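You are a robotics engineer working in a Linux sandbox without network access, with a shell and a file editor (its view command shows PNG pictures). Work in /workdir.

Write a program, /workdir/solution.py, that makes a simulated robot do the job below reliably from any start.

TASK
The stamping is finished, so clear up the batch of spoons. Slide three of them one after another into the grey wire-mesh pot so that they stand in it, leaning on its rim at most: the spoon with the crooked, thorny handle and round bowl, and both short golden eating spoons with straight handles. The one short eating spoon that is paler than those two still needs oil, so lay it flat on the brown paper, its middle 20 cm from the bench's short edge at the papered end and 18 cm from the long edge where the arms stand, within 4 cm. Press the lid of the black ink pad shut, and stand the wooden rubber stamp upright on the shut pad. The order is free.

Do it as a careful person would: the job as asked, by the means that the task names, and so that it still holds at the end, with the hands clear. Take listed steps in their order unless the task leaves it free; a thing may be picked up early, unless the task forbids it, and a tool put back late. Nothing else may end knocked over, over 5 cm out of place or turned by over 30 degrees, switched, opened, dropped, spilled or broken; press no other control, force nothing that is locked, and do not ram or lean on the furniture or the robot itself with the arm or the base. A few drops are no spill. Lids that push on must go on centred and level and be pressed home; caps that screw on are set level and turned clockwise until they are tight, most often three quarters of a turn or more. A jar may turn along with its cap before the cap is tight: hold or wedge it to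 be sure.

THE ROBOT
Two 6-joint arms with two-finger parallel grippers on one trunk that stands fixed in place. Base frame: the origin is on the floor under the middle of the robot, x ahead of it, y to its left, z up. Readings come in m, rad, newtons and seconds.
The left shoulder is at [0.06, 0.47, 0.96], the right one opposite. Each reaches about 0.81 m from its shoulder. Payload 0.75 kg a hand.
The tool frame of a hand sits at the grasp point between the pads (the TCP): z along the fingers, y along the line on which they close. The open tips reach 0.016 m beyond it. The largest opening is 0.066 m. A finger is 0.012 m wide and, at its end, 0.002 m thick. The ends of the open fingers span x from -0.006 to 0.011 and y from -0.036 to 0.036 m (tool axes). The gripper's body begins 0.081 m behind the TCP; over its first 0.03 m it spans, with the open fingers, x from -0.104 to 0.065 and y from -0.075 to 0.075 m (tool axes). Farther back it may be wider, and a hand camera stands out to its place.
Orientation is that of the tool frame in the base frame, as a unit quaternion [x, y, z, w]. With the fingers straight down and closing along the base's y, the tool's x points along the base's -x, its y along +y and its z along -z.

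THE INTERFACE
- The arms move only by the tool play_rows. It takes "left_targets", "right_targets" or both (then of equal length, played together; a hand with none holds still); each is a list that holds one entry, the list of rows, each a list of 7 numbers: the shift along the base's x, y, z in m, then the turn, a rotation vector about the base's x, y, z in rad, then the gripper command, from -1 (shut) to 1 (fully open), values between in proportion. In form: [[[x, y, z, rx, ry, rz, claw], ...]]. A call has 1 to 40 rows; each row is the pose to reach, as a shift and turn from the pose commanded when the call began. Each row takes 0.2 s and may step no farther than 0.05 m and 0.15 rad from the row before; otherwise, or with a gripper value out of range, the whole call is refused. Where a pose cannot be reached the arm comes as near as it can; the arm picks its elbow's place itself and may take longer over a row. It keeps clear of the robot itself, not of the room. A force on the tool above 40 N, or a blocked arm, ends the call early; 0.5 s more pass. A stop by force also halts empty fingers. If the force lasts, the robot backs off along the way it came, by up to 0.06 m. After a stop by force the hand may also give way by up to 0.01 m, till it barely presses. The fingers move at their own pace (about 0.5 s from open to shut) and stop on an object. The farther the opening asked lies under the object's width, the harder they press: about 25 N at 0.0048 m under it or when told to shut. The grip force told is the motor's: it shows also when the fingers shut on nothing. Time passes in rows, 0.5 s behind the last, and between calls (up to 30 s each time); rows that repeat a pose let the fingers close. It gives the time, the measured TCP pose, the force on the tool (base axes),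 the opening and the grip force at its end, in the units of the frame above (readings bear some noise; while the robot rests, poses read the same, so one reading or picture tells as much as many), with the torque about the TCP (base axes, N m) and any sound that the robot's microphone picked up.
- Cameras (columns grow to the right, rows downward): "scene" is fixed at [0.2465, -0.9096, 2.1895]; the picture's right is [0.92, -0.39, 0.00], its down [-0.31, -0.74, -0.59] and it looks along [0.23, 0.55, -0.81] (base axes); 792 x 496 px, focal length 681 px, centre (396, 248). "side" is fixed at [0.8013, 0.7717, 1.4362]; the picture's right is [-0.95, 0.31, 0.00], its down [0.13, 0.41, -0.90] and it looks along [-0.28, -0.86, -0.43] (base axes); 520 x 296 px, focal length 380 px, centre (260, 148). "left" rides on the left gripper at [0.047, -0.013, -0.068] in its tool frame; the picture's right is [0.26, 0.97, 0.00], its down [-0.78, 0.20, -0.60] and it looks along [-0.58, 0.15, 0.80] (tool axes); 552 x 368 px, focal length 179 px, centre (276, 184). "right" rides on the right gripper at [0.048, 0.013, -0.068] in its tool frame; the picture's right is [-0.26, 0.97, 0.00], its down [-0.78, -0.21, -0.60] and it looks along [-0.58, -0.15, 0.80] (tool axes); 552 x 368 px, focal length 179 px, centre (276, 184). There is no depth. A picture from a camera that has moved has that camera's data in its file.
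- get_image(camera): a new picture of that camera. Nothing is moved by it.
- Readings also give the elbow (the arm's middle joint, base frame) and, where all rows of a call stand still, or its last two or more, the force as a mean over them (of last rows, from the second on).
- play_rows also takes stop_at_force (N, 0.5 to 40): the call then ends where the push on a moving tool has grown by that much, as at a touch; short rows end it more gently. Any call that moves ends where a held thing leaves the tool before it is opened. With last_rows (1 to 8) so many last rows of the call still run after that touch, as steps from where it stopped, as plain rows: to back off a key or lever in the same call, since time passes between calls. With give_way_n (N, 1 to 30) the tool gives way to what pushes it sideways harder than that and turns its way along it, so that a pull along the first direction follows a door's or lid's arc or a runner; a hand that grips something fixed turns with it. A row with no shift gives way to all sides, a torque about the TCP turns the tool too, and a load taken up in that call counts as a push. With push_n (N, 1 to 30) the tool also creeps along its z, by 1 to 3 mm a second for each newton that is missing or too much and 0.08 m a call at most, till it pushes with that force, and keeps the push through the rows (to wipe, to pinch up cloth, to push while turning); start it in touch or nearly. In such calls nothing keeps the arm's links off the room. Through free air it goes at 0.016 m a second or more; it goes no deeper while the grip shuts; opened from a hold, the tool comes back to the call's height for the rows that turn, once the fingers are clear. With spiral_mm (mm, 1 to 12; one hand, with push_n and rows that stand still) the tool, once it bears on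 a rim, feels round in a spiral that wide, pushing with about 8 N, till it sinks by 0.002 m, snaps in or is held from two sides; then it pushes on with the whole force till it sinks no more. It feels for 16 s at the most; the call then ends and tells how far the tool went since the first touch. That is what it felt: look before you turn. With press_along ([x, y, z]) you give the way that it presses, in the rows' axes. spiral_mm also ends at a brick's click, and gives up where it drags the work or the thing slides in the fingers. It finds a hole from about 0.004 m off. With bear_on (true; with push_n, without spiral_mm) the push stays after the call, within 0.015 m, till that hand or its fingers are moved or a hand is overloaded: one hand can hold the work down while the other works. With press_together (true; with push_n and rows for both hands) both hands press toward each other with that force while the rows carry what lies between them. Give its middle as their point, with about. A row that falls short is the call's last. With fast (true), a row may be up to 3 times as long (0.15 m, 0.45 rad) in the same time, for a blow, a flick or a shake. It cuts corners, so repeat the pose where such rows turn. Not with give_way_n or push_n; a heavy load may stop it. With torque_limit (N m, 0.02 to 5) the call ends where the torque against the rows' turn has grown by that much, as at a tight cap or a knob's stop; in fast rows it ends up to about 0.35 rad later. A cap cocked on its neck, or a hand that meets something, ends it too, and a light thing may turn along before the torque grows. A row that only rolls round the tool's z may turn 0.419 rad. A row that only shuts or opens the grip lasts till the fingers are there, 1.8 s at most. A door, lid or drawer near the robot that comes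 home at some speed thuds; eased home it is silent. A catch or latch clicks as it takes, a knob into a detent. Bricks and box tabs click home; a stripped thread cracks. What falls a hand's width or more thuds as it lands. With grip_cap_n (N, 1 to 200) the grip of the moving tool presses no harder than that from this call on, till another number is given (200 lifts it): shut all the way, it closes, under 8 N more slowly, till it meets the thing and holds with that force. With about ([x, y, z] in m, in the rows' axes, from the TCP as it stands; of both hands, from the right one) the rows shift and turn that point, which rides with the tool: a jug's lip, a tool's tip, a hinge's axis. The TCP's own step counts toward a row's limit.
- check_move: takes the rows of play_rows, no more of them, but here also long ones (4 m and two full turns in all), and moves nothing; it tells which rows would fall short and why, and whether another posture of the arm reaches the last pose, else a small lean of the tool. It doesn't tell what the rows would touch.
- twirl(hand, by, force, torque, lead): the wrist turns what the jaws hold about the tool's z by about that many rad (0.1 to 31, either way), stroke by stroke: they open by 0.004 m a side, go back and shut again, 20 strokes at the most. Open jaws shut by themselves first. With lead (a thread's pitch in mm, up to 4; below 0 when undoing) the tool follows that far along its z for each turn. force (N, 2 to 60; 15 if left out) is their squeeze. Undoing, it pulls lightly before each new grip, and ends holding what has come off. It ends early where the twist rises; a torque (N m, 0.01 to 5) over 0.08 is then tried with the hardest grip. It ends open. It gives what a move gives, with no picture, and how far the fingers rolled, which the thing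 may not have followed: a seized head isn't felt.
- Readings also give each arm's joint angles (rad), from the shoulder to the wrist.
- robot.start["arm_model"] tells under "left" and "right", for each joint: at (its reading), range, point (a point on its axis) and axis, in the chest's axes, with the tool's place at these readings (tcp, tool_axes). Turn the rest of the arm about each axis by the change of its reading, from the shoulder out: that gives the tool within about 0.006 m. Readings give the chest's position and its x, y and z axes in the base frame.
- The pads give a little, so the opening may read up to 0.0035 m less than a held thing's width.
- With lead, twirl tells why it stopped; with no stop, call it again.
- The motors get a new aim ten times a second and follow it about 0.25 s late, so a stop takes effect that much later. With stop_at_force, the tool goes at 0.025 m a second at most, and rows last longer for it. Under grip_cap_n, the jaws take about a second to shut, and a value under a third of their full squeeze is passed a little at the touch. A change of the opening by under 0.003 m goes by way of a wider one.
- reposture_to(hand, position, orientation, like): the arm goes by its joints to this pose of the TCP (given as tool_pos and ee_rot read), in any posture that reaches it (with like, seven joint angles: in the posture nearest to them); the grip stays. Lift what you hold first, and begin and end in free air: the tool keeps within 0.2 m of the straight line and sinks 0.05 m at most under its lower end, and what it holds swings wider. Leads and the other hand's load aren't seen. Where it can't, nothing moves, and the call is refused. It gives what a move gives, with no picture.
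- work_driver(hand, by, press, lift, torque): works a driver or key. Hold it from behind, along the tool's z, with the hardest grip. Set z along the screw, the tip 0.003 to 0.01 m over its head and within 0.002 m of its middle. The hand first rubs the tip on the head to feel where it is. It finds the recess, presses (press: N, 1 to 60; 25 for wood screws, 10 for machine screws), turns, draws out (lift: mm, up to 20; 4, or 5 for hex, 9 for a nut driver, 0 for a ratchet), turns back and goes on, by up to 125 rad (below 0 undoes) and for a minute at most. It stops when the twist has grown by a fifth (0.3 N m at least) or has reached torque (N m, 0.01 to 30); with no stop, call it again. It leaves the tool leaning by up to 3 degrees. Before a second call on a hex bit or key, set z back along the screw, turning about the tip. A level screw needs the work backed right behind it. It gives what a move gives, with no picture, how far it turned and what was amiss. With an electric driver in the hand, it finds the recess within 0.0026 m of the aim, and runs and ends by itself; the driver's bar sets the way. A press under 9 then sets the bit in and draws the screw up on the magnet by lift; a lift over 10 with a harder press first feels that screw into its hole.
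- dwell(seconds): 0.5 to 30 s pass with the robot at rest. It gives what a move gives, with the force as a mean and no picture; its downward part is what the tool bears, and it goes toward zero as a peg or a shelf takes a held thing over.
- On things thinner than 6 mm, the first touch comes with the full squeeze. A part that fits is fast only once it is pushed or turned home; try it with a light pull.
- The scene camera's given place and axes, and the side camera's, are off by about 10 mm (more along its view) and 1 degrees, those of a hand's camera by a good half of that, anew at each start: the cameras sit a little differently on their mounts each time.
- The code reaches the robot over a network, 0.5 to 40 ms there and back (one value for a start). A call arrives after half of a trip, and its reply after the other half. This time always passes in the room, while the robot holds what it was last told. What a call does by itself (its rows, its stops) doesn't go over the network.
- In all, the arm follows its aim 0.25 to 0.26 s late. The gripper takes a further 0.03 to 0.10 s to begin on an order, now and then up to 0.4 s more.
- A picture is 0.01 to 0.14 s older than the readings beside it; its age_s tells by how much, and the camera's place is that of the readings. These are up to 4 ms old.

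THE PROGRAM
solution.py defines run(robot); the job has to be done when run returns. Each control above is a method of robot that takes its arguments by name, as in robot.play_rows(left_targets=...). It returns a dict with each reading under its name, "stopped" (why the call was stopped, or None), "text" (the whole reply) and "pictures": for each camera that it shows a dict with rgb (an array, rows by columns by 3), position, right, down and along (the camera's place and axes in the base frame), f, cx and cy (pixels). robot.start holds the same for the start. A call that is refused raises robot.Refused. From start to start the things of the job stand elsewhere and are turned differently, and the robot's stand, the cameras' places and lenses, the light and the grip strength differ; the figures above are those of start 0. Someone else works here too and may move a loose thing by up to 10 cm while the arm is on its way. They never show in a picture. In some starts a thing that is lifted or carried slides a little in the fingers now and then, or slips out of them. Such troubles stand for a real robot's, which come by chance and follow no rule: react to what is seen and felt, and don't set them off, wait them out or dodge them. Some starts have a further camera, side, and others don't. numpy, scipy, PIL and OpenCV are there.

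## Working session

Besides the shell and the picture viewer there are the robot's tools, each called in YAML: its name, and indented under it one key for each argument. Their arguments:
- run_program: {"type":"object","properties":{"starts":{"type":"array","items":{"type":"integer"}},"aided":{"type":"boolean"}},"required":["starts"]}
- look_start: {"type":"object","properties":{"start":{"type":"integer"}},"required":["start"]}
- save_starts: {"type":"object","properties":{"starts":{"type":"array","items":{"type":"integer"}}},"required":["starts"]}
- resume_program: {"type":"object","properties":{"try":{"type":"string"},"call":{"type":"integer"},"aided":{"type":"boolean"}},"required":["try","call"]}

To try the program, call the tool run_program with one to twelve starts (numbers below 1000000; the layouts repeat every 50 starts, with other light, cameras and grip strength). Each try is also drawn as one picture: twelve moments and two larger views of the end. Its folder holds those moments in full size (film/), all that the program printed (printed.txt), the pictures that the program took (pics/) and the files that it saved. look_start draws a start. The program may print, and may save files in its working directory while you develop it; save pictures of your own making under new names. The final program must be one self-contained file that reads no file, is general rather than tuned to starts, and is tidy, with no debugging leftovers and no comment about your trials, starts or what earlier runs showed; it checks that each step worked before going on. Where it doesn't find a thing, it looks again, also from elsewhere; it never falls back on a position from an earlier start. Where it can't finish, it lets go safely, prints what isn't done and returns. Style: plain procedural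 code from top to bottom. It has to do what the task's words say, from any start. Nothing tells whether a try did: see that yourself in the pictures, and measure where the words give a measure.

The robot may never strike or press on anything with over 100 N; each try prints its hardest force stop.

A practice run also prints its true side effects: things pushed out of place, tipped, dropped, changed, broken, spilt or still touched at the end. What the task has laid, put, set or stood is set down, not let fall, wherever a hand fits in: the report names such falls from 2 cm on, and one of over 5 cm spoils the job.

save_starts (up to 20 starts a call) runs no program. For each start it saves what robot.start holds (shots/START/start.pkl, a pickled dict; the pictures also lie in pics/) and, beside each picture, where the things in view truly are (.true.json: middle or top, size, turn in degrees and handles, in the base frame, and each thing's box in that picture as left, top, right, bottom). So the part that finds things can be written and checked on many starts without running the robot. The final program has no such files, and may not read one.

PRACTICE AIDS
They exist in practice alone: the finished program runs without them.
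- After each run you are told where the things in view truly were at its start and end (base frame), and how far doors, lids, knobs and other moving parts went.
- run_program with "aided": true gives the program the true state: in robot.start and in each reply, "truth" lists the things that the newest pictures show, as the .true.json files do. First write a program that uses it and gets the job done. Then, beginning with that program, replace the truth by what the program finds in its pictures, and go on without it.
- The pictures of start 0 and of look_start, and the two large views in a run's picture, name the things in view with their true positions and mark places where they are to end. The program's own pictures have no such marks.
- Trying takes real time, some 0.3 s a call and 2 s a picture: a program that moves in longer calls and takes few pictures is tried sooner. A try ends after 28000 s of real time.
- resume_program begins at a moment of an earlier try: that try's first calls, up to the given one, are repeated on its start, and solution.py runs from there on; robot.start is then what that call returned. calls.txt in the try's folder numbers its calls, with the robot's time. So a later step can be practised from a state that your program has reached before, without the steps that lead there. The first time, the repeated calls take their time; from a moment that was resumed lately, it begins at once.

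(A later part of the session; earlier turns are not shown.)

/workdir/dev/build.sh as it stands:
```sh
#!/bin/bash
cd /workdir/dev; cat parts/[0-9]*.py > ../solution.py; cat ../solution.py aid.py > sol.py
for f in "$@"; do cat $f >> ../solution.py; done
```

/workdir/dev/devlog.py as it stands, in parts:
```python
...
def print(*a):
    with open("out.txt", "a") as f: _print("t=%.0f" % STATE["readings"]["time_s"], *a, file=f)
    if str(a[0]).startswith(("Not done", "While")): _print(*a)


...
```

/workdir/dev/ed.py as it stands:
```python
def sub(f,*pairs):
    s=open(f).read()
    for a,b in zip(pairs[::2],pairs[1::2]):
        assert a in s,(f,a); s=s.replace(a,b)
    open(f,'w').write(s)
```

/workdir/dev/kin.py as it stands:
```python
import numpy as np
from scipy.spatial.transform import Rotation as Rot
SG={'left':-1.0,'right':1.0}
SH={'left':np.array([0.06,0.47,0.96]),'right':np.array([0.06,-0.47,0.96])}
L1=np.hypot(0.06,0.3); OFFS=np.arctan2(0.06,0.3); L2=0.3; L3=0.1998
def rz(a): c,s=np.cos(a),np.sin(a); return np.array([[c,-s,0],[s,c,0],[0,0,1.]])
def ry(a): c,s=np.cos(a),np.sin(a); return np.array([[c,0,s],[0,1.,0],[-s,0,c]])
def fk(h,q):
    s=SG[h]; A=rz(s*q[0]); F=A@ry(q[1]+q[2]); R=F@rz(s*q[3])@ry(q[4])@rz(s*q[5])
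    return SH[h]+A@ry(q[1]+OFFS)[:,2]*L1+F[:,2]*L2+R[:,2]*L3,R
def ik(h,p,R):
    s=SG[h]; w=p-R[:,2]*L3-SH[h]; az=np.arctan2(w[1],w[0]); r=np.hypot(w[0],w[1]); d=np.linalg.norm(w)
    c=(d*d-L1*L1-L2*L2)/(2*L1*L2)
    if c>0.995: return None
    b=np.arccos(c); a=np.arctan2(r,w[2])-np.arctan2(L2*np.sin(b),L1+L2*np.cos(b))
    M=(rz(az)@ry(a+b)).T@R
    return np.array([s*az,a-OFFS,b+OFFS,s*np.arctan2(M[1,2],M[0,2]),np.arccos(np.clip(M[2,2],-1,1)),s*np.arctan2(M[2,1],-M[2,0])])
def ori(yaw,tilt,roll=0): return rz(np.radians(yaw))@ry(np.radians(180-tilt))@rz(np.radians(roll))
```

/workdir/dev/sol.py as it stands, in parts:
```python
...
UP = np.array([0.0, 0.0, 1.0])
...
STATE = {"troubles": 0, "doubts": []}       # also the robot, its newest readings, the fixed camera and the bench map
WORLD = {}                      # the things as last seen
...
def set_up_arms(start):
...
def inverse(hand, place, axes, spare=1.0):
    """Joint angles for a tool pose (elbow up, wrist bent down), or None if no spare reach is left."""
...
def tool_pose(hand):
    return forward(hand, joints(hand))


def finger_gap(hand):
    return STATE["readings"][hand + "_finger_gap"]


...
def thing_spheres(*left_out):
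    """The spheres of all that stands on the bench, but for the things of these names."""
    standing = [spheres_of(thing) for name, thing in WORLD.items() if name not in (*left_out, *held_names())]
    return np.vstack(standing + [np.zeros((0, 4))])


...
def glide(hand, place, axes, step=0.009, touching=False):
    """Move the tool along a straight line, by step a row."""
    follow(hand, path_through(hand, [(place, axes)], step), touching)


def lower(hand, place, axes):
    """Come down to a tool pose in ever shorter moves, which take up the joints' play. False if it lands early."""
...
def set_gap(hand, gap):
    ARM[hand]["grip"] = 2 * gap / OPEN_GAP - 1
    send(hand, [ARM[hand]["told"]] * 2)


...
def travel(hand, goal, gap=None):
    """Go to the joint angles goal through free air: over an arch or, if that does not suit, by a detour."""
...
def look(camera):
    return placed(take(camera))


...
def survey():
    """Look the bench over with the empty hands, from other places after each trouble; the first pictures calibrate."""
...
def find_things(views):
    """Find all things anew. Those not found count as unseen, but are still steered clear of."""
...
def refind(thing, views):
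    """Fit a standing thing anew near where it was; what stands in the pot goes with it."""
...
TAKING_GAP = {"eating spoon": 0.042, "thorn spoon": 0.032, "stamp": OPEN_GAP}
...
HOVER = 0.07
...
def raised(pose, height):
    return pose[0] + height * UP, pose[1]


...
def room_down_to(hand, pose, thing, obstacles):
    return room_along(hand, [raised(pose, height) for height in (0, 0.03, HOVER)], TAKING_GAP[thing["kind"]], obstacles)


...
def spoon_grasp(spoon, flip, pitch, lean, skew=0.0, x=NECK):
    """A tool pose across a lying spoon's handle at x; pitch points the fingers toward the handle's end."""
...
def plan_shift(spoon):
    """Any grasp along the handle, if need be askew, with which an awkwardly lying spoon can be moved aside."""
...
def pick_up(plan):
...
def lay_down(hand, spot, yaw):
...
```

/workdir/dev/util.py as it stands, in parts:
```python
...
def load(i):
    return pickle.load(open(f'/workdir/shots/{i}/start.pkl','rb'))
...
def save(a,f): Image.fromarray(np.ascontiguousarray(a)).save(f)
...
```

```bash
cd /workdir/runs; python3 - <<'E'
from PIL import Image
W=Image.new('RGB',(1920,800))
for k,s in enumerate((136,141,142,143,145,102)):
    im=Image.open(f'034_start{s}/film.png'); W.paste(im.crop((0,600,640,1000)),(640*(k%3),400*(k//3)))
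W.save('/tmp/a.png')
E
ls 034_start136/pics | grep png | tr '\n' ' ' | cut -c1-2500; head -c 600 034_start136/pics/$(ls 034_start136/pics | grep json | sed -n 30p)
```

```text
000_left.png 000_right.png 000_scene.png 000_side.png 007_right.png 010_right.png 014_right.png 016_right.png 021_left.png 024_left.png 028_left.png 030_left.png 033_left.png 035_scene.png 044_left.png 045_right.png 046_scene.png 049_left.png 050_right.png 051_scene.png 057_left.png 058_right.png 059_scene.png 067_right.png 069_right.png 080_right.png 084_right.png 087_right.png 090_right.png 093_left.png 096_left.png 099_left.png 101_left.png 104_left.png 106_scene.png 109_right.png 111_right.png 118_right.png 121_right.png 125_right.png 127_right.png 132_left.png 134_left.png 137_left.png 139_left.png 143_left.png 145_scene.png 147_right.png 150_right.png 167_left.png 168_right.png 169_scene.png 175_left.png 176_scene.png 179_left.png 183_right.png 184_scene.png 188_right.png 190_right.png 209_right.png 212_right.png 215_right.png 217_right.png 222_left.png 224_left.png 227_left.png 229_left.png 232_left.png 234_scene.png 237_right.png 239_right.png 256_left.png 257_right.png 258_scene.png 264_left.png 265_scene.png 268_left.png 273_right.png 274_scene.png 277_right.png 279_right.png 295_right.png 298_right.png 301_right.png 303_right.png 308_left.png 310_left.png 313_left.png 315_left.png 317_left.png 319_scene.png 321_right.png 323_right.png 343_left.png 344_right.png 345_scene.png 351_left.png 352_scene.png 355_left.png 359_right.png 360_scene.png 364_right.png 366_right.png 381_right.png 387_right.png 392_left.png 394_left.png 404_right.png 405_left.png 406_scene.png 410_right.png 411_scene.png 415_right.png 416_left.png 422_right.png 425_right.png 428_right.png 430_right.png 435_left.png 437_left.png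 440_left.png 442_left.png 444_left.png 446_scene.png 
{"position": [0.3736, 0.1859, 1.2282], "right": [-0.7796, 0.4953, -0.3831], "down": [0.3766, 0.8597, 0.3451], "along": [0.5003, 0.1248, -0.8568], "f": 179.0, "cx": 276.0, "cy": 184.0, "age_s": 0.038}
```

View /tmp/a.png

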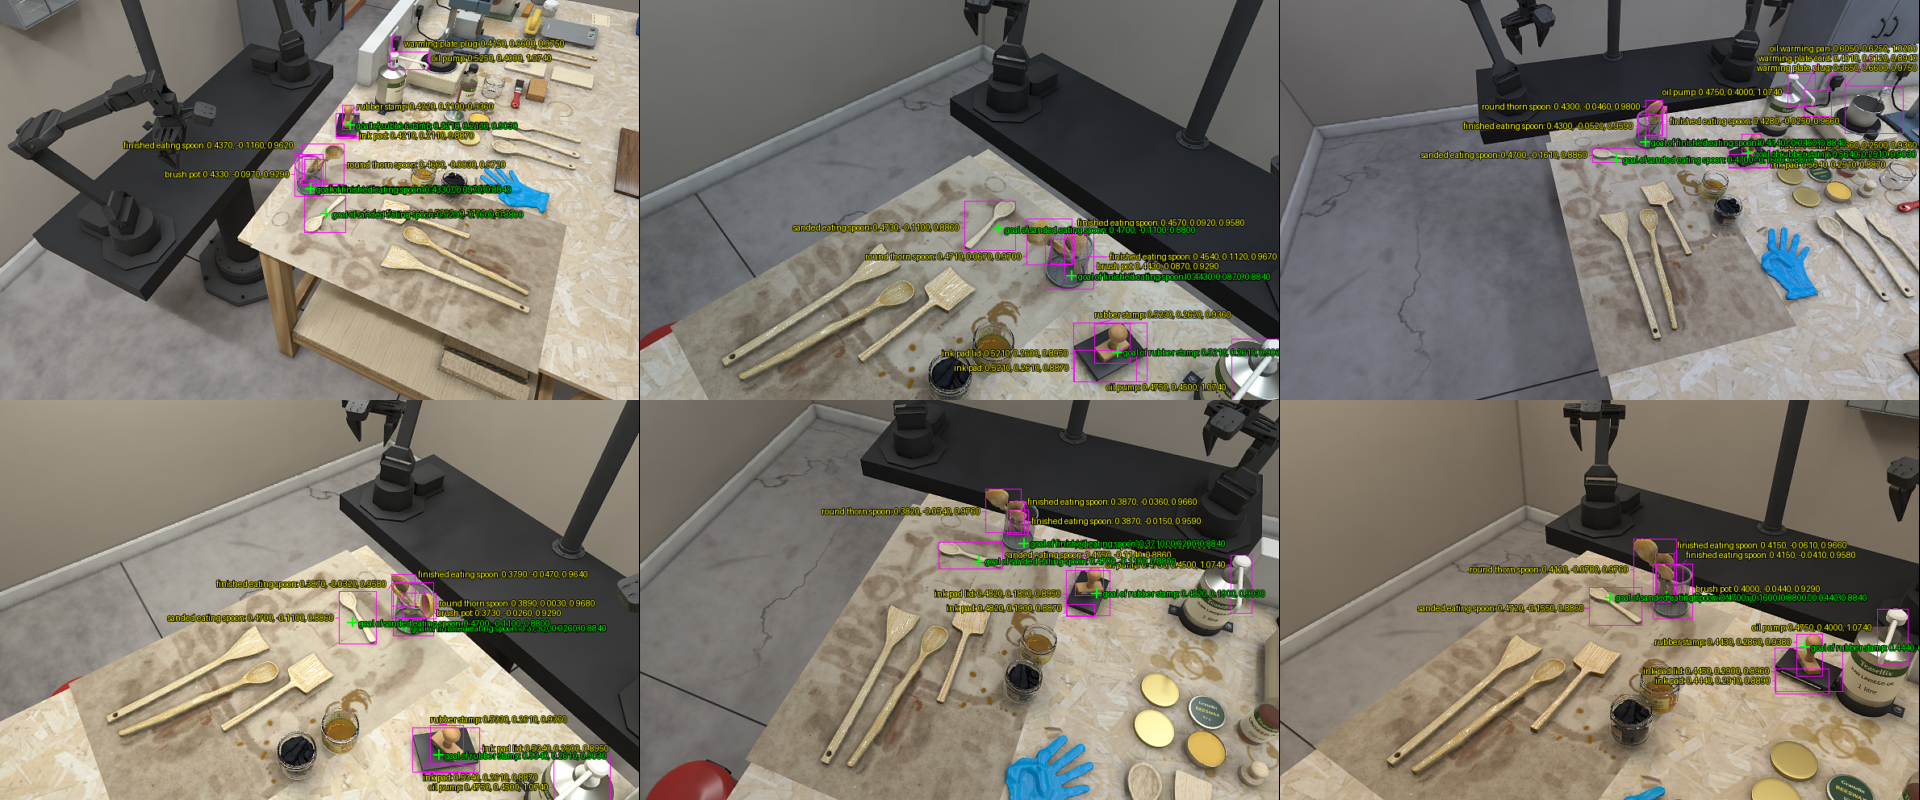

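```bash
cd /workdir/dev; ./build.sh devlog.py
```

```text
(no output)
```

run_program:
  starts: [136,142,143]
  aided: true

```text
start 136: the program ran to its end; ended at 562 s after 313 calls; force stops 0; side effects: none; picture: runs/035_start136/film.png
truly, at the start (base frame, m): round thorn spoon middle [0.631, -0.17, 0.889], turned 162.0 degrees; brush pot top [0.433, -0.101, 0.884], turned 0.0 degrees; finished eating spoon middle [0.526, 0.049, 0.886], turned -157.0 degrees; finished eating spoon middle [0.54, -0.26, 0.886], turned 0.0 degrees; sanded eating spoon middle [0.54, -0.32, 0.886], turned 0.0 degrees; papered oiling area top [0.78, -0.12, 0.88], turned 90.0 degrees; ink pad lid middle [0.371, 0.196, 0.924], turned to 100.5 degrees (shut 0.0, open 180.0); rubber stamp middle [0.374, 0.086, 0.919], turned -75.0 degrees; ink pad middle [0.418, 0.212, 0.887], turned 109.0 degrees; brush pot middle [0.433, -0.101, 0.929], turned 0.0 degrees; oil pump middle [0.525, 0.4, 1.074], slid to -0.0 (shut 0.0, open 0.013)
truly, at the end (base frame, m): round thorn spoon middle [0.447, -0.118, 0.982], turned -13.0 degrees; brush pot top [0.434, -0.101, 0.884], turned 1.0 degrees; finished eating spoon middle [0.448, -0.105, 0.958], turned -12.0 degrees; finished eating spoon middle [0.448, -0.087, 0.963], turned -14.0 degrees; sanded eating spoon middle [0.534, -0.176, 0.886], turned -115.0 degrees; papered oiling area top [0.78, -0.12, 0.88], turned 90.0 degrees; ink pad lid middle [0.42, 0.211, 0.895], turned to -0.0 degrees (shut 0.0, open 180.0); rubber stamp middle [0.421, 0.211, 0.936], turned -77.0 degrees; ink pad middle [0.421, 0.211, 0.887], turned 108.0 degrees; oil pump middle [0.525, 0.4, 1.074], slid to -0.0 (shut 0.0,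 open 0.013); warming plate plug middle [0.415, 0.66, 0.975], turned 90.0 degrees; warming plate cord middle [0.451, 0.612, 0.894]; brush pot middle [0.434, -0.101, 0.929], turned 1.0 degrees
truly, parts that move: ink pad lid turns from 0 (shut) to 180 (open) degrees: 100.5 at the start, -0 to 100.5 on the way, -0 at the end; oil pump slides from 0 (shut) to 13 (open) mm: -0 at the start, -0 to -0 on the way, -0 at the end

start 142: the program ran to its end; ended at 476 s after 279 calls; force stops 0; side effects: none; picture: runs/035_start142/film.png
truly, at the start (base frame, m): round thorn spoon middle [0.581, -0.17, 0.889], turned 162.0 degrees; brush pot top [0.418, -0.039, 0.884], turned -149.0 degrees; finished eating spoon middle [0.515, 0.077, 0.886], turned -86.0 degrees; finished eating spoon middle [0.49, -0.26, 0.886], turned 0.0 degrees; sanded eating spoon middle [0.49, -0.32, 0.886], turned 0.0 degrees; papered oiling area top [0.73, -0.12, 0.88], turned 90.0 degrees; ink pad lid middle [0.514, 0.24, 0.924], turned to 100.5 degrees (shut 0.0, open 180.0); rubber stamp middle [0.378, 0.278, 0.919], turned -101.0 degrees; ink pad middle [0.562, 0.251, 0.887], turned 102.0 degrees; brush pot middle [0.418, -0.039, 0.929], turned -149.0 degrees; oil pump middle [0.475, 0.4, 1.074], slid to -0.0 (shut 0.0, open 0.013)
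truly, at the end (base frame, m): round thorn spoon middle [0.436, -0.069, 0.975], turned -16.0 degrees; brush pot top [0.414, -0.039, 0.884], turned -148.0 degrees; finished eating spoon middle [0.428, -0.043, 0.958], turned -6.0 degrees; finished eating spoon middle [0.425, -0.02, 0.962], turned 8.0 degrees; sanded eating spoon middle [0.471, -0.158, 0.886], turned -114.0 degrees; papered oiling area top [0.73, -0.12, 0.88], turned 90.0 degrees; ink pad lid middle [0.565, 0.25, 0.895], turned to -0.0 degrees (shut 0.0, open 180.0); rubber stamp middle [0.566, 0.249, 0.936], turned 173.0 degrees; ink pad middle [0.565, 0.25, 0.887], turned 102.0 degrees; oil pump middle [0.475, 0.4, 1.074], slid to -0.0 (shut 0.0, open 0.013); warming plate plug middle [0.365, 0.66, 0.975], turned 90.0 degrees; warming plate cord middle [0.401, 0.612, 0.894]; oil warming pan middle [0.605, 0.625, 1.02], turned 90.0 degrees
truly, parts that move: ink pad lid turns from 0 (shut) to 180 (open) degrees: 100.5 at the start, -0 to 100.5 on the way, -0 at the end; oil pump slides from 0 (shut) to 13 (open) mm: -0 at the start, -0 to -0 on the way, -0 at the end

start 143: the program ran to its end; ended at 453 s after 272 calls; force stops 0; side effects: none; picture: runs/035_start143/film.png
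truly, at the start (base frame, m): round thorn spoon middle [0.581, -0.12, 0.889], turned 162.0 degrees; brush pot top [0.372, -0.027, 0.884], turned 33.0 degrees; finished eating spoon middle [0.523, 0.091, 0.886], turned -178.0 degrees; finished eating spoon middle [0.49, -0.21, 0.886], turned 0.0 degrees; sanded eating spoon middle [0.49, -0.27, 0.886], turned 0.0 degrees; papered oiling area top [0.73, -0.07, 0.88], turned 90.0 degrees; ink pad lid middle [0.512, 0.216, 0.924], turned to 100.5 degrees (shut 0.0, open 180.0); rubber stamp middle [0.321, 0.143, 0.919], turned 88.0 degrees; ink pad middle [0.533, 0.261, 0.887], turned 154.0 degrees; brush pot middle [0.372, -0.027, 0.929], turned 33.0 degrees; oil pump middle [0.475, 0.45, 1.074], slid to -0.0 (shut 0.0, open 0.013)
truly, at the end (base frame, m): round thorn spoon middle [0.401, -0.052, 0.974], turned -3.0 degrees; brush pot top [0.373, -0.028, 0.884], turned 33.0 degrees; finished eating spoon middle [0.387, -0.026, 0.958], turned 5.0 degrees; finished eating spoon middle [0.383, -0.008, 0.965], turned 34.0 degrees; sanded eating spoon middle [0.47, -0.118, 0.886], turned -84.0 degrees; papered oiling area top [0.73, -0.07, 0.88], turned 90.0 degrees; ink pad lid middle [0.534, 0.26, 0.895], turned to -0.0 degrees (shut 0.0, open 180.0); rubber stamp middle [0.534, 0.262, 0.936], turned -150.0 degrees; ink pad middle [0.534, 0.261, 0.887], turned 154.0 degrees; oil pump middle [0.475, 0.45, 1.074], slid to -0.0 (shut 0.0, open 0.013); warming plate cord middle [0.401, 0.662, 0.894]; brush pot middle [0.373, -0.028, 0.929], turned 33.0 degrees
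truly, parts that move: ink pad lid turns from 0 (shut) to 180 (open) degrees: 100.5 at the start, -0 to 100.5 on the way, -0 at the end; oil pump slides from 0 (shut) to 13 (open) mm: -0 at the start, -0 to -0 on the way, -0 at the end
```

```bash
cd /workdir/runs; for s in 136 142 143; do echo "== $s"; grep "PLAN.*spoon\|feel\|landed\|Looking\|closed\|lifted\|held thor" 035_start$s/out.txt | cut -c1-190; done
```

```text
== 136
t=112 PLAN other golden spoon right  room 16 [ 0.41  0.66 -0.02]
t=129   landed early [-0.  1.  6.]
t=129 Looking again: the fingers came down on something at the other golden spoon
t=177 PLAN other golden spoon right  room 12 [-0.97  0.59 -0.03]
t=204   feel True before 1.0 after -1.6 [[0.2, -0.8, 6.0], [0.7, 0.3, -0.4], [-0.1, -1.5, 0.1], [-0.1, 0.3, 5.7], [-0.7, 0.6, 0.3]]
t=205   closed ([526.0, 49.0, 886.0], 0, 'gap 42.1') ([526.0, 49.0, 886.0], 0, 'gap 21.3')
t=206   lifted ([526.0, 50.0, 899.0], 1, 'gap 21.3')
t=246 PLAN golden spoon right  room 15 [-0.5  0.   0. ]
t=264   feel True before 0.7 after -4.2 [[-0.0, 0.7, 0.7], [-0.1, 1.8, 3.8], [2.3, 1.0, 3.0], [-1.5, -0.6, -4.8], [0.2, 0.7, -0.0]]
t=265   closed ([540.0, -260.0, 886.0], 0, 'gap 42.0') ([540.0, -261.0, 886.0], 0, 'gap 21.8')
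t=266   lifted ([541.0, -260.0, 906.0], 1, 'gap 21.8')
t=304 PLAN thorn spoon right  room 14 [ 0.16  0.45 -0.18]
t=322   feel True before -1.1 after -3.1 [[0.4, 0.4, 5.4], [1.9, 0.2, 1.1], [-2.1, -1.1, -3.5], [-0.3, 0.7, 4.2], [-0.2, -0.5, -0.5]]
t=323   closed ([631.0, -170.0, 889.0], 0, 'gap 31.8') ([630.0, -170.0, 890.0], 6, 'gap 7.6')
t=324   lifted ([631.0, -169.0, 907.0], 8, 'gap 7.2')
t=346   held thor 0.68[0 -2 -5 t80/81] [0.67 0.68] moved 6 mm 10 deg gap 4
t=354 Looking again: a move of the right arm ended early: stopped in row 3 (right hand): the held thing left the tool; the commanded pose is now the measured one
t=410 PLAN pale spoon right  room 20 [-0.88  0.   -0.03]
t=450   feel True before 0.1 after -4.6 [[0.6, -1.3, 3.6], [-2.2, -0.6, -5.0], [-1.7, 2.2, 2.3], [2.5, -2.3, 2.0], [1.5, -2.1, -0.2]]
t=451   closed ([540.0, -320.0, 886.0], 0, 'gap 42.0') ([540.0, -321.0, 886.0], 0, 'gap 22.1')
t=452   lifted ([538.0, -318.0, 903.0], 1, 'gap 22.1')
t=487   closed ([374.0, 86.0, 919.0], 0, 'gap 65.7') ([374.0, 86.0, 919.0], 0, 'gap 28.9')
t=488   lifted ([376.0, 85.0, 935.0], 1, 'gap 28.8')
== 142
t=113 PLAN other golden spoon left  room 4 [-0.23 -0.45  0.07]
t=113 PLAN other golden spoon left aside room 23 [ 0.43 -0.39  0.01  0.07  0.  ]
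t=136   feel True before -0.0 after -2.8 [[1.1, -1.7, 4.2], [1.8, 0.0, -3.6], [-1.4, 0.2, 0.6], [-0.7, -0.8, 3.1], [0.4, 0.1, 1.0]]
t=138   closed ([515.0, 75.0, 886.0], 1, 'gap 42.0') ([516.0, 75.0, 886.0], 1, 'gap 18.0')
t=139   lifted ([515.0, 76.0, 899.0], 1, 'gap 18.0')
t=152 PLAN other golden spoon left  room 16 [0.1  0.29 0.  ]
t=170   feel True before -1.3 after -3.8 [[-0.7, 0.3, -1.3], [2.5, 1.2, 3.5], [1.6, 1.2, 1.8], [-0.9, -0.7, 1.1], [0.8, -0.2, 0.7]]
t=171   closed ([442.0, 127.0, 886.0], 0, 'gap 42.1') ([444.0, 126.0, 886.0], 0, 'gap 21.1')
t=172   lifted ([440.0, 127.0, 902.0], 1, 'gap 21.1')
t=207 PLAN golden spoon right  room 15 [ 0.91  0.23 -0.02]
t=235   feel True before -1.6 after -3.5 [[0.0, -0.6, -1.6], [1.2, -0.3, 4.4], [-0.0, -0.7, -0.8], [-1.4, 2.3, 1.7], [0.3, 0.2, 0.1]]
t=236   closed ([485.0, -256.0, 886.0], 0, 'gap 42.0') ([485.0, -256.0, 886.0], 0, 'gap 21.4')
t=238   lifted ([485.0, -256.0, 902.0], 1, 'gap 21.4')
t=274 PLAN thorn spoon right  room 12 [ 0.52  0.4  -0.1 ]
t=297   feel True before -0.1 after -2.6 [[-1.0, 0.8, -0.1], [0.5, 1.9, 4.4], [0.9, 2.1, -3.0], [0.6, -0.9, 2.5], [0.2, -1.0, 0.9]]
t=298   closed ([576.0, -166.0, 889.0], 0, 'gap 31.9') ([575.0, -168.0, 890.0], 5, 'gap 7.5')
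t=299   lifted ([575.0, -166.0, 904.0], 5, 'gap 7.5')
t=320   held thor 0.75[6 -5 0 t77/78] [0.76 0.75] moved 2 mm 5 deg gap 7
t=347 PLAN pale spoon right  room 31 [-0.51  0.12 -0.  ]
t=366   feel True before -0.8 after -3.4 [[-0.9, -1.2, -0.8], [-0.1, -0.4, 3.7], [1.7, 1.0, -1.7], [-0.2, 0.4, 1.1], [0.4, -1.2, 0.9]]
t=367   closed ([487.0, -318.0, 886.0], 0, 'gap 41.7') ([487.0, -319.0, 886.0], 0, 'gap 21.7')
t=368   lifted ([487.0, -318.0, 903.0], 1, 'gap 21.5')
t=399   closed ([378.0, 278.0, 919.0], 0, 'gap 65.6') ([377.0, 278.0, 919.0], 1, 'gap 27.9')
t=400   lifted ([379.0, 278.0, 938.0], 1, 'gap 27.9')
== 143
t=112 PLAN other golden spoon left  room 15 [0.7  0.33 0.01]
t=129   feel True before 0.1 after -3.9 [[-1.8, -1.7, 3.9], [-0.4, 0.1, -3.2], [2.5, 0.5, 6.2], [-0.9, -1.5, 1.3], [-0.6, -1.1, 0.2]]
t=130   closed ([523.0, 91.0, 886.0], 1, 'gap 41.9') ([523.0, 91.0, 886.0], 0, 'gap 21.2')
t=132   lifted ([522.0, 92.0, 898.0], 0, 'gap 21.2')
t=165 PLAN golden spoon right  room 14 [-0.6   0.08 -0.01]
t=190   feel True before -0.8 after -2.5 [[-0.5, -0.1, 5.4], [1.6, -0.3, -1.0], [-0.9, 0.9, -2.1], [-0.2, -0.9, 2.7], [-0.7, -0.2, 0.1]]
t=191   closed ([492.0, -211.0, 886.0], 0, 'gap 41.9') ([492.0, -212.0, 886.0], 0, 'gap 21.8')
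t=192   lifted ([494.0, -211.0, 906.0], 0, 'gap 21.8')
t=229 PLAN thorn spoon right  room 12 [ 0.65  0.48 -0.16]
t=246   feel True before 0.7 after -3.3 [[-0.1, 0.3, 0.7], [1.6, 1.2, 5.8], [1.3, 0.9, -3.3], [0.5, -1.4, -3.1], [-2.5, -0.4, -1.1]]
t=247   closed ([582.0, -121.0, 889.0], 0, 'gap 31.7') ([580.0, -123.0, 892.0], 7, 'gap 8.7')
t=248   lifted ([583.0, -122.0, 916.0], 8, 'gap 8.7')
t=268   held thor 0.75[-2 -2 0 t78/79] [0.75 0.75] moved 5 mm 6 deg gap 9
t=287 PLAN pale spoon right  room 21 [-0.85  0.24  0.01]
t=310   feel True before -1.0 after -0.9 [[-0.1, -0.8, -1.0], [0.7, -0.9, 6.9], [0.3, 1.4, -3.6], [0.7, 0.5, 4.1], [-1.4, -0.2, 0.2]]
t=311   closed ([493.0, -272.0, 886.0], 0, 'gap 41.6') ([493.0, -276.0, 888.0], 6, 'gap 21.3')
t=312   lifted ([495.0, -273.0, 903.0], 5, 'gap 21.3')
t=343   closed ([321.0, 143.0, 919.0], 0, 'gap 65.8') ([320.0, 144.0, 920.0], 2, 'gap 27.8')
t=344   lifted ([323.0, 143.0, 938.0], 2, 'gap 28.2')
```

```bash
cd /workdir/dev; cat > /tmp/e.py <<'E'
import pickle, numpy as np, sol as S, cv2
from PIL import Image
np.set_printoptions(suppress=True, linewidth=200, precision=1)
M = pickle.load(open('../runs/035_start136/moves.pkl','rb'))
for t,h,miss,sag,stack,gap,truth in M:
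    if 120<=t<=130 or 322<t<360:
        tr=[x for x in truth or [] if x['name'].startswith('round')]
        print('%.1f'%t,h,np.round(1000*miss),np.round(1000*sag[:3]),stack[-2:],'gap %.1f'%(1000*gap),[(np.round(np.array(x['centre'])*1000).tolist(),x.get('tilt')) for x in tr if 'centre' in x and t>300])
import glob
ims=[]
for run in sorted(glob.glob('../runs/03[235]_*')):
    LOG,ARM,ST=pickle.load(open(run+'/log.pkl','rb'))
    for l in LOG:
        c=l['view']['camera']
        if c!='scene' and l['held'][c] and l['held'][c]['thing']['kind']=='thorn spoon' and 'line_up' in l['stack']:
            im=cv2.resize(l['view']['rgb'][100:260,196:356],None,fx=2,fy=2,interpolation=cv2.INTER_CUBIC).copy()
            cv2.putText(im,'%s gap %.1f'%(run[8:],1000*l['gaps'][c]),(2,14),0,.5,(255,0,0),1); ims.append(im)
ims+= [ims[0]*0]*(-len(ims)%4)
Image.fromarray(np.vstack([np.hstack(ims[i:i+4]) for i in range(0,len(ims),4)])).save('/tmp/a.png')
E
python3 - < /tmp/e.py
```

```text
120.6 left [-5.  1.  0.] [ 2. -2. -9.] ['move_to', 'travel'] gap 65.7 []
124.9 right [1. 3. 0.] [ 0. -2. -7.] ['pick_up', 'travel'] gap 41.8 []
126.3 right [  0.  -2. -12.] [-0.  0.  5.] ['glide', 'glide'] gap 41.8 []
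127.1 right [-0. -0.  1.] [-0.  1.  5.] ['glide', 'glide'] gap 41.8 []
128.2 right [-1.  1.  5.] [ 1. -1. -0.] ['glide', 'glide'] gap 41.8 []
129.3 right [-0.  1.  6.] [ 1. -1. -6.] ['glide', 'glide'] gap 41.8 []
322.3 right [-0. -0. -1.] [ 2. -1. -1.] ['glide', 'glide'] gap 31.8 [([631.0, -170.0, 889.0], 0)]
324.5 right [ 1. -1. -1.] [ 1. -1.  0.] ['glide', 'glide'] gap 7.2 [([631.0, -169.0, 907.0], 8)]
325.8 right [0. 2. 1.] [ 0. -3. -1.] ['glide', 'glide'] gap 7.2 [([631.0, -166.0, 939.0], 8)]
341.4 right [ 2. -2.  1.] [-1. -1. -3.] ['line_up', 'travel'] gap 4.1 [([447.0, -114.0, 1116.0], 80)]
342.3 right [-1. -0.  2.] [-0. -1. -5.] ['glide', 'glide'] gap 4.1 [([446.0, -113.0, 1106.0], 81)]
345.9 left [ 3. -2. -1.] [ 0.  1. -8.] ['move_to', 'travel'] gap 65.7 [([445.0, -113.0, 1105.0], 81)]
349.0 right [-1.  1. -1.] [ 0. -2. -3.] ['glide', 'glide'] gap 4.1 [([441.0, -111.0, 1103.0], 81)]
350.1 right [ 0. -1.  2.] [ 0. -2. -3.] ['glide', 'glide'] gap 4.1 [([439.0, -115.0, 1079.0], 81)]
351.2 right [-1. -0.  2.] [ 0. -2. -3.] ['glide', 'glide'] gap 4.1 [([435.0, -118.0, 1052.0], 81)]
352.4 right [-1. -1.  1.] [ 0. -2. -3.] ['glide', 'glide'] gap 4.1 [([431.0, -121.0, 1024.0], 81)]
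```

View /tmp/a.png

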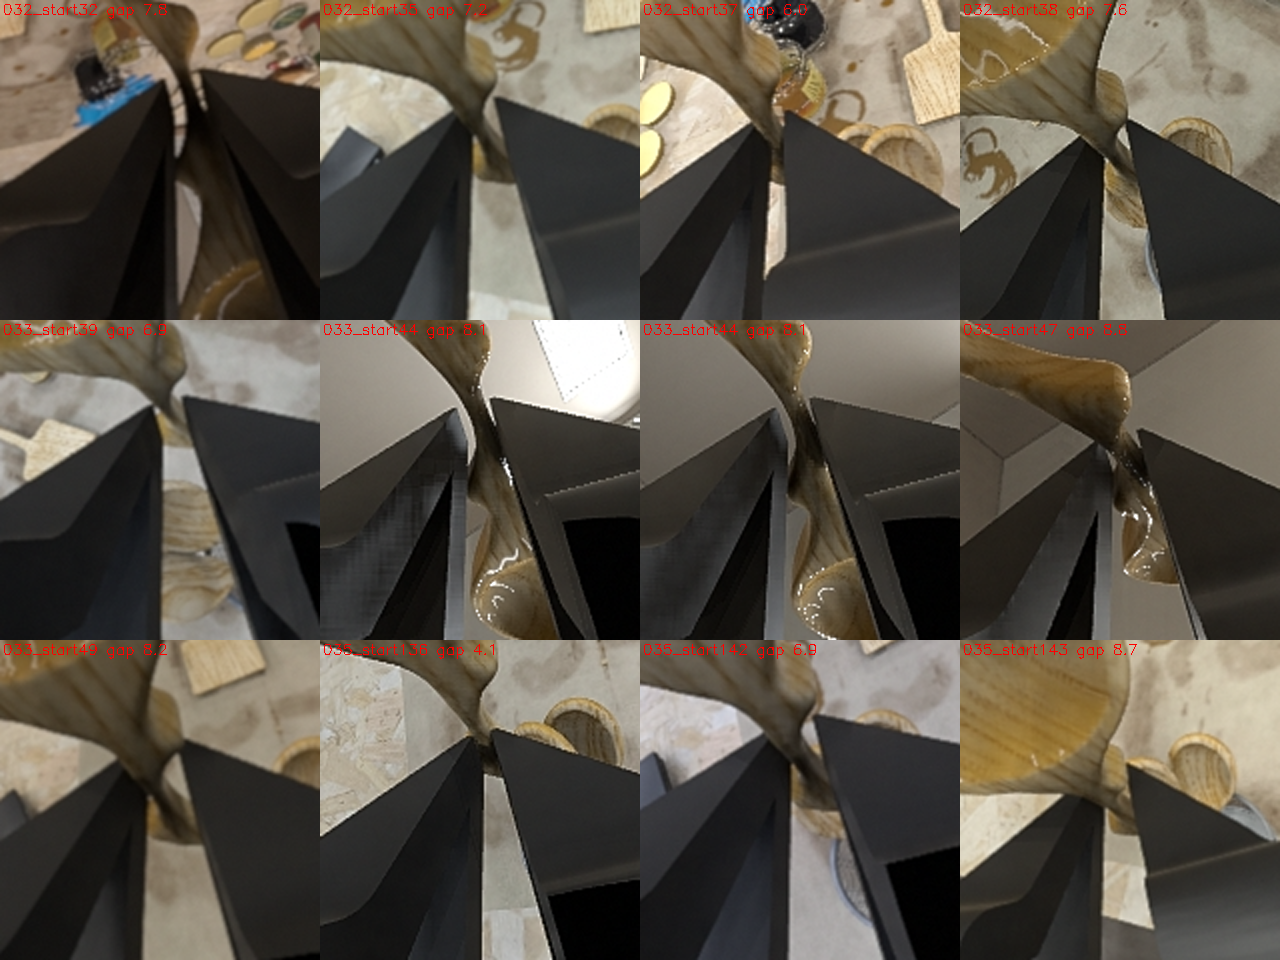

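```bash
cd /workdir/dev; cat hull.py | head -60; cat phys2.py; python3 -c "
import numpy as np
for f in ('hull0.npy','hull1.npy'): a=np.load(f); print(a.shape,a.dtype,a.min(),a.max())"
```

```text
from gtmap import *
from kin import *
ref,refok,SP,OFF=pickle.load(open('gt.pkl','rb'))
st,LOG,MOV=pickle.load(open('../runs/007_start13/log.pkl','rb'))
cam=SP[13]; off=np.radians([-0.2,-0.2,0.3,0.1,0.6,-0.8])
xs=np.arange(-0.13,0.11,0.003); ys=np.arange(-0.11,0.111,0.003); zs=np.arange(-0.24,0.03,0.003)
G=np.stack(np.meshgrid(xs,ys,zs,indexing='ij'),-1)
ims=[]
for op in(True,False):
    cnt=np.zeros(G.shape[:3],int)
    for c,p,r in LOG[1:]:
        if c!='scene' or (r['right_finger_gap']>0.05)!=op: continue
        q=np.array(r['right_joint angles'])[[0,1,3,4,5,6]]; t,R=fk('right',q+off)
        a=p['rgb'].astype(int); m=((a.max(2)<125)&(a[...,0]-a[...,2]<14)).astype(np.uint8); m=cv2.morphologyEx(m,cv2.MORPH_CLOSE,np.ones((3,3))); m=cv2.dilate(m,np.ones((2,2)))
        uv=proj(cam,G@R.T+t).astype(int); cnt+=1-m[np.clip(uv[...,1],0,495),np.clip(uv[...,0],0,791)]
    occ=cnt<=1; np.save(f'hull{int(op)}.npy',G[occ])
    for ax,(u,v) in((1,(xs,zs)),(0,(ys,zs)),(2,(xs,ys))):
        im=cv2.resize(np.clip(occ.sum(ax)*6+50*occ.any(ax),0,255).astype(np.uint8).T,None,fx=5,fy=5,interpolation=0); im=np.dstack([im]*3)
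        for a in np.arange(-0.24,0.2,0.02):
            col=(255,0,0) if abs(a)<1e-6 else (0,110,0)
            k=int((a-u[0])/0.003*5+2); 
            if 0<=k<im.shape[1]: im[::3,k]=col
            k=int((a-v[0])/0.003*5+2)
            if 0<=k<im.shape[0]: im[k,::3]=col
        ims.append(im)
sheet(ims,3,'/tmp/a.png',['x-z','y-z','x-y']*2)
def run(robot):
    try:
        begin(robot)
        for key, xs in (("golden spoon 2", (-0.07, -0.05, -0.03, -0.015, -0.005, 0.015, 0.025, 0.057)),):
            spoon = WORLD[key]; hand = "right"
            for i, x in enumerate(xs):
                NECK[spoon["kind"]] = (x, 0, 0)
                grasp = spoon_grasp(spoon, -1, 0, 0)
                if i == 0:
                    travel(hand, inverse(hand, *raised(grasp, HOVER)), 0.05)
                    register(take(hand, "hover " + key))
                    glide(hand, *raised(grasp, 0.025))
                    glide(hand, *raised(grasp, 0.012))
                glide(hand, *raised(grasp, 0.005)); glide(hand, *raised(grasp, 0.005))
                set_gap(hand, 0)
                print(key, x, "gap", finger_gap(hand), *err(hand, grasp))
                set_gap(hand, 0.05)
        glide(hand, *raised(grasp, HOVER)); take(hand, "after"); show("after", ["spoon"])
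        # touch the bare bench and the paper
        for xy in (WORLD["golden spoon 2"]["place"][:2] + (-0.165, 0.03), WORLD["golden spoon 2"]["place"][:2] + (-0.05, 0.05)):
            pose = on_bench(xy, TIP), tool_axes(0, 0)
            travel(hand, inverse(hand, *raised(pose, HOVER)), 0.0)
            register(take(hand, "hover touch"))
            out = []
            for z in (0.025, 0.012, 0.007, 0.005, 0.003, 0.001, -0.001, -0.003):
                glide(hand, *raised(pose, z), touching=z < 0.006); out.append(err(hand, pose)[0][2])
            print("touch", out)
            glide(hand, *raised(pose, HOVER))
        travel(hand, REST, OPEN_GAP)
        pad = WORLD["pad"]
        value, hand, x = plan_lid(pad); print("lid", value, hand, x.round(3))
        way = way_of_lid(pad, *x)
        travel(hand, inverse(hand, *way[0]), 0)
        glide(hand, *way[0]); glide(hand, *way[1])
        for k in range(2, len(way)):
            glide(hand, *way[k], step=0.01, touching=k > 7); take("scene", "lid"); 
            print(k, *err(hand, way[k]), [(t.get("now"), t["centre"]) for t in LOG[-1]["truth"] if "ink pad" in t["name"]], STATE["readings"].get("sound"))
        for dz in (-0.004, -0.008):
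            glide(hand, *raised(way[-1], dz), touching=True); take("scene", "lid")
            print(dz, *err(hand, way[-1]), [(t.get("now"), t["centre"]) for t in LOG[-1]["truth"] if "ink pad" in t["name"]], STATE["readings"]["text"][-300:])
        glide(hand, *raised(way[-1], HOVER)); pad["lid"] = 0
        take(hand, "lid shut"); show("lid", ["ink pad"])
        travel(hand, REST, OPEN_GAP); take(hand, "lid shut")
        stamp = WORLD["stamp"]
        value, hand, x = plan_stamp(stamp); print("stamp", value, hand, x.round(3))
        grasp = stamp_grasp(stamp, *x[:3])
        travel(hand, inverse(hand, *raised(grasp, HOVER)), OPEN_GAP)
        register(take(hand, "hover stamp"))
        for z in (0.025, 0.01, 0): glide(hand, *raised(grasp, z))
        set_gap(hand, 0); print("gap", finger_gap(hand), *err(hand, grasp))
        held = ARM[hand]["held"] = hold_of(stamp, *tool_pose(hand))
        glide(hand, *raised(grasp, 0.04)); take(hand, "lifted stamp")
        goal = stamp_on_pad(held, x[3])
        travel(hand, inverse(hand, *raised(goal, 0.04)))
        take(hand, "over stamp"); take("scene", "over stamp"); show("over", ["stamp"]); print(in_hand(held, *tool_pose(hand))["place"])
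        for z in (0.02, 0.008): glide(hand, *raised(goal, z))
        glide(hand, *raised(goal, -0.003), step=0.005, touching=True); print("set", *err(hand, goal))
        ARM[hand]["held"] = None; stamp.update(in_hand(held, *tool_pose(hand)))
        set_gap(hand, OPEN_GAP); glide(hand, *raised(goal, HOVER)); take(hand, "after stamp")
        travel(hand, REST); take(hand, "after stamp"); take("scene", "after stamp")
    except Trouble as e:
        print("TROUBLE", e)
    dump()
(103342, 3) float64 -0.24 0.1090000000000002
(148520, 3) float64 -0.24 0.1090000000000002
```

```bash
cd /workdir/dev; cat > /tmp/probe.py <<'E'


def tr():
    t = [t for t in STATE["readings"].get("truth") or [] if t["name"].startswith("round")]
    return (np.round(1000 * np.array(t[0]["centre"])).astype(int).tolist(), t[0]["tilt"]) if t else None


def run(robot):
    STATE["robot"], STATE["readings"] = robot, robot.start
    set_up_arms(robot.start)
    find_things(survey())
    spoon, hand = WORLD["thorn spoon"], "right"
    TAKING_GAP["thorn spoon"] = 0.04
    flip = max((-1, 1), key=lambda f: room_down_to(hand, spoon_grasp(spoon, f, 0, 0), spoon, thing_spheres("thorn spoon")))
    travel(hand, inverse(hand, *raised(spoon_grasp(spoon, flip, 0, 0), HOVER), 0.0), 0.04)
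    for x in (-0.006, 0.002, 0.009, 0.015, 0.021, 0.027, 0.033, 0.039, 0.045):
        try:
            glide(hand, *raised(spoon_grasp(spoon, flip, 0, 0, 0, x), 0.037))
            refind(spoon, [look(hand)])
            grasp = spoon_grasp(spoon, flip, 0, 0, 0, x)
            lower(hand, *grasp)
            glide(hand, grasp[0] - 0.008 * UP, grasp[1], 0.004, touching=True)
            felt = tool_pose(hand)[0][2] - grasp[0][2]
            out = []
            for dz in (0, 0.003, 0.006, 0.009, 0.012):
                for _ in range(2):
                    glide(hand, *raised(grasp, felt + dz), 0.004)
                z = tool_pose(hand)[0][2] - grasp[0][2] - felt
                set_gap(hand, 0)
                out.append("%.1f:%.1f/t%s" % (1000 * z, 1000 * finger_gap(hand), tr()[1]))
                set_gap(hand, 0.03)
            set_gap(hand, 0.04)
            print("x %.0f felt %.1f" % (1000 * x, 1000 * felt), *out, tr())
        except Trouble as e:
            print(x, e)
E
./build.sh /tmp/probe.py
```

```text
(no output)
```

run_program:
  starts: [47]
  aided: true

```text
start 47: the program crashed; ended at 51 s after 28 calls; force stops 0; side effects: none; picture: runs/036_start47/film.png
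truly, at the start (base frame, m): round thorn spoon middle [0.532, -0.13, 0.889], turned 2.0 degrees; brush pot top [0.379, 0.012, 0.884], turned 163.0 degrees; finished eating spoon middle [0.505, 0.058, 0.886], turned -117.0 degrees; finished eating spoon middle [0.49, -0.209, 0.886], turned 0.0 degrees; sanded eating spoon middle [0.498, -0.276, 0.886], turned -1.0 degrees; papered oiling area top [0.73, -0.07, 0.88], turned 90.0 degrees; ink pad lid middle [0.446, 0.279, 0.924], turned to 100.6 degrees (shut 0.0, open 180.0); rubber stamp middle [0.476, 0.213, 0.919], turned -8.0 degrees; ink pad middle [0.472, 0.321, 0.887], turned 148.0 degrees; brush pot middle [0.379, 0.012, 0.929], turned 163.0 degrees; oil pump middle [0.474, 0.45, 1.074], slid to -0.0 (shut 0.0, open 0.013); oil jar middle [0.687, 0.125, 0.912], turned 52.0 degrees
truly, at the end (base frame, m): round thorn spoon middle [0.532, -0.13, 0.889], turned 2.0 degrees; brush pot top [0.379, 0.012, 0.884], turned 163.0 degrees; finished eating spoon middle [0.505, 0.058, 0.886], turned -117.0 degrees; finished eating spoon middle [0.49, -0.209, 0.886], turned 0.0 degrees; sanded eating spoon middle [0.498, -0.276, 0.886], turned -1.0 degrees; papered oiling area top [0.73, -0.07, 0.88], turned 90.0 degrees; ink pad lid middle [0.446, 0.279, 0.924], turned to 100.6 degrees (shut 0.0, open 180.0); rubber stamp middle [0.476, 0.213, 0.919], turned -8.0 degrees; ink pad middle [0.472, 0.321, 0.887], turned 148.0 degrees; oil pump middle [0.474, 0.45, 1.074], slid to -0.0 (shut 0.0, open 0.013); warming plate plug middle [0.365, 0.71, 0.975], turned 90.0 degrees; warming plate cord middle [0.4, 0.662, 0.894]
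truly, parts that move: ink pad lid turns from 0 (shut) to 180 (open) degrees: 100.6 at the start, 100.6 to 100.6 on the way, 100.6 at the end; oil pump slides from 0 (shut) to 13 (open) mm: -0 at the start, -0 to -0 on the way, -0 at the end
Traceback (most recent call last):
  File "solution.py", line 1880, in run
    travel(hand, inverse(hand, *raised(spoon_grasp(spoon, flip, 0, 0), HOVER), 0.0), 0.04)
    ~~~~~~^^^^^^^^^^^^^^^^^^^^^^^^^^^^^^^^^^^^^^^^^^^^^^^^^^^^^^^^^^^^^^^^^^^^^^^^^^^^^^^^
  File "solution.py", line 739, in travel
    raise Trouble("the %s arm cannot reach its goal" % hand)
<run_path>.Trouble: the right arm cannot reach its goal
```

```bash
cd /workdir/dev; python3 - <<'E'
from ed import sub
s=open('/tmp/probe.py').read()
s=s.replace('''    TAKING_GAP["thorn spoon"] = 0.04
''','''    pick_up(dict(plan_shift(spoon), hand=hand))
    lay_down(hand, np.array([0.40, -0.125]), 0.0)
    TAKING_GAP["thorn spoon"] = 0.04
''')
open('/tmp/probe.py','w').write(s)
E
./build.sh /tmp/probe.py
```

```text
(no output)
```

run_program:
  starts: [47]
  aided: true

```text
start 47: the program ran to its end; ended at 359 s after 299 calls; force stops 0; side effects: none; picture: runs/037_start47/film.png
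truly, at the start (base frame, m): round thorn spoon middle [0.532, -0.13, 0.889], turned 2.0 degrees; brush pot top [0.379, 0.012, 0.884], turned 163.0 degrees; finished eating spoon middle [0.505, 0.058, 0.886], turned -117.0 degrees; finished eating spoon middle [0.49, -0.209, 0.886], turned 0.0 degrees; sanded eating spoon middle [0.498, -0.276, 0.886], turned -1.0 degrees; papered oiling area top [0.73, -0.07, 0.88], turned 90.0 degrees; ink pad lid middle [0.446, 0.279, 0.924], turned to 100.6 degrees (shut 0.0, open 180.0); rubber stamp middle [0.476, 0.213, 0.919], turned -8.0 degrees; ink pad middle [0.472, 0.321, 0.887], turned 148.0 degrees; brush pot middle [0.379, 0.012, 0.929], turned 163.0 degrees; oil pump middle [0.474, 0.45, 1.074], slid to -0.0 (shut 0.0, open 0.013); oil jar middle [0.687, 0.125, 0.912], turned 52.0 degrees
truly, at the end (base frame, m): round thorn spoon middle [0.451, -0.133, 0.889], turned 38.0 degrees; brush pot top [0.379, 0.015, 0.884], turned 163.0 degrees; finished eating spoon middle [0.505, 0.06, 0.886], turned -118.0 degrees; finished eating spoon middle [0.489, -0.208, 0.886], turned 0.0 degrees; sanded eating spoon middle [0.497, -0.274, 0.886], turned -1.0 degrees; papered oiling area top [0.73, -0.07, 0.88], turned 90.0 degrees; ink pad lid middle [0.446, 0.279, 0.924], turned to 100.6 degrees (shut 0.0, open 180.0); rubber stamp middle [0.476, 0.213, 0.919], turned -8.0 degrees; ink pad middle [0.472, 0.321, 0.887], turned 148.0 degrees; brush pot middle [0.379, 0.015, 0.929], turned 163.0 degrees; square spatula middle [0.744, -0.029, 0.887], turned -177.0 degrees; oil-stained kraft paper middle [0.728, -0.087, 0.88]; oil pump middle [0.474, 0.45, 1.074], slid to -0.0 (shut 0.0, open 0.013); oil jar middle [0.687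, 0.127, 0.912], turned 52.0 degrees; long flared spatula middle [0.876, -0.18, 0.886], turned -179.0 degrees; long cooking spoon middle [0.88, -0.108, 0.888], turned 173.0 degrees
truly, parts that move: ink pad lid turns from 0 (shut) to 180 (open) degrees: 100.6 at the start, 100.6 to 100.6 on the way, 100.6 at the end; oil pump slides from 0 (shut) to 13 (open) mm: -0 at the start, -0 to -0 on the way, -0 at the end
x -6 felt -3.0 -0.2:8.8/t0 0.5:7.9/t1 6.4:8.3/t1 7.2:7.6/t1 13.2:0.0/t0 ([399, -123, 889], 0)
x 2 felt -3.2 0.0:11.7/t1 3.6:11.7/t0 5.9:11.8/t0 11.0:0.0/t0 10.4:0.0/t0 ([398, -123, 889], 0)
x 9 felt -3.4 2.0:11.2/t0 -0.1:11.9/t0 6.0:6.3/t1 9.6:5.9/t1 12.6:0.0/t0 ([394, -122, 889], 1)
x 15 felt -3.5 0.2:6.7/t1 4.1:6.8/t1 3.6:6.0/t0 9.2:5.8/t0 12.6:0.0/t0 ([393, -123, 889], 0)
x 21 felt -2.9 -0.6:8.8/t1 5.1:7.9/t4 5.0:8.4/t2 9.6:0.0/t0 11.1:0.2/t0 ([397, -137, 889], 0)
x 27 felt -2.9 0.4:12.0/t2 2.4:9.6/t3 7.4:9.1/t2 9.0:9.4/t1 11.2:0.0/t0 ([401, -138, 889], 0)
x 33 felt -3.4 -0.0:12.4/t1 2.3:13.0/t1 9.5:9.6/t2 6.3:8.8/t2 10.9:0.2/t0 ([411, -141, 889], 0)
x 39 felt -4.2 0.5:9.8/t3 5.2:10.8/t2 5.1:9.3/t3 11.0:9.3/t1 13.5:0.0/t0 ([427, -138, 889], 0)
x 45 felt -3.6 1.0:10.4/t3 0.7:9.8/t3 8.3:9.3/t2 8.5:9.2/t1 14.5:0.0/t0 ([451, -133, 889], 0)
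```

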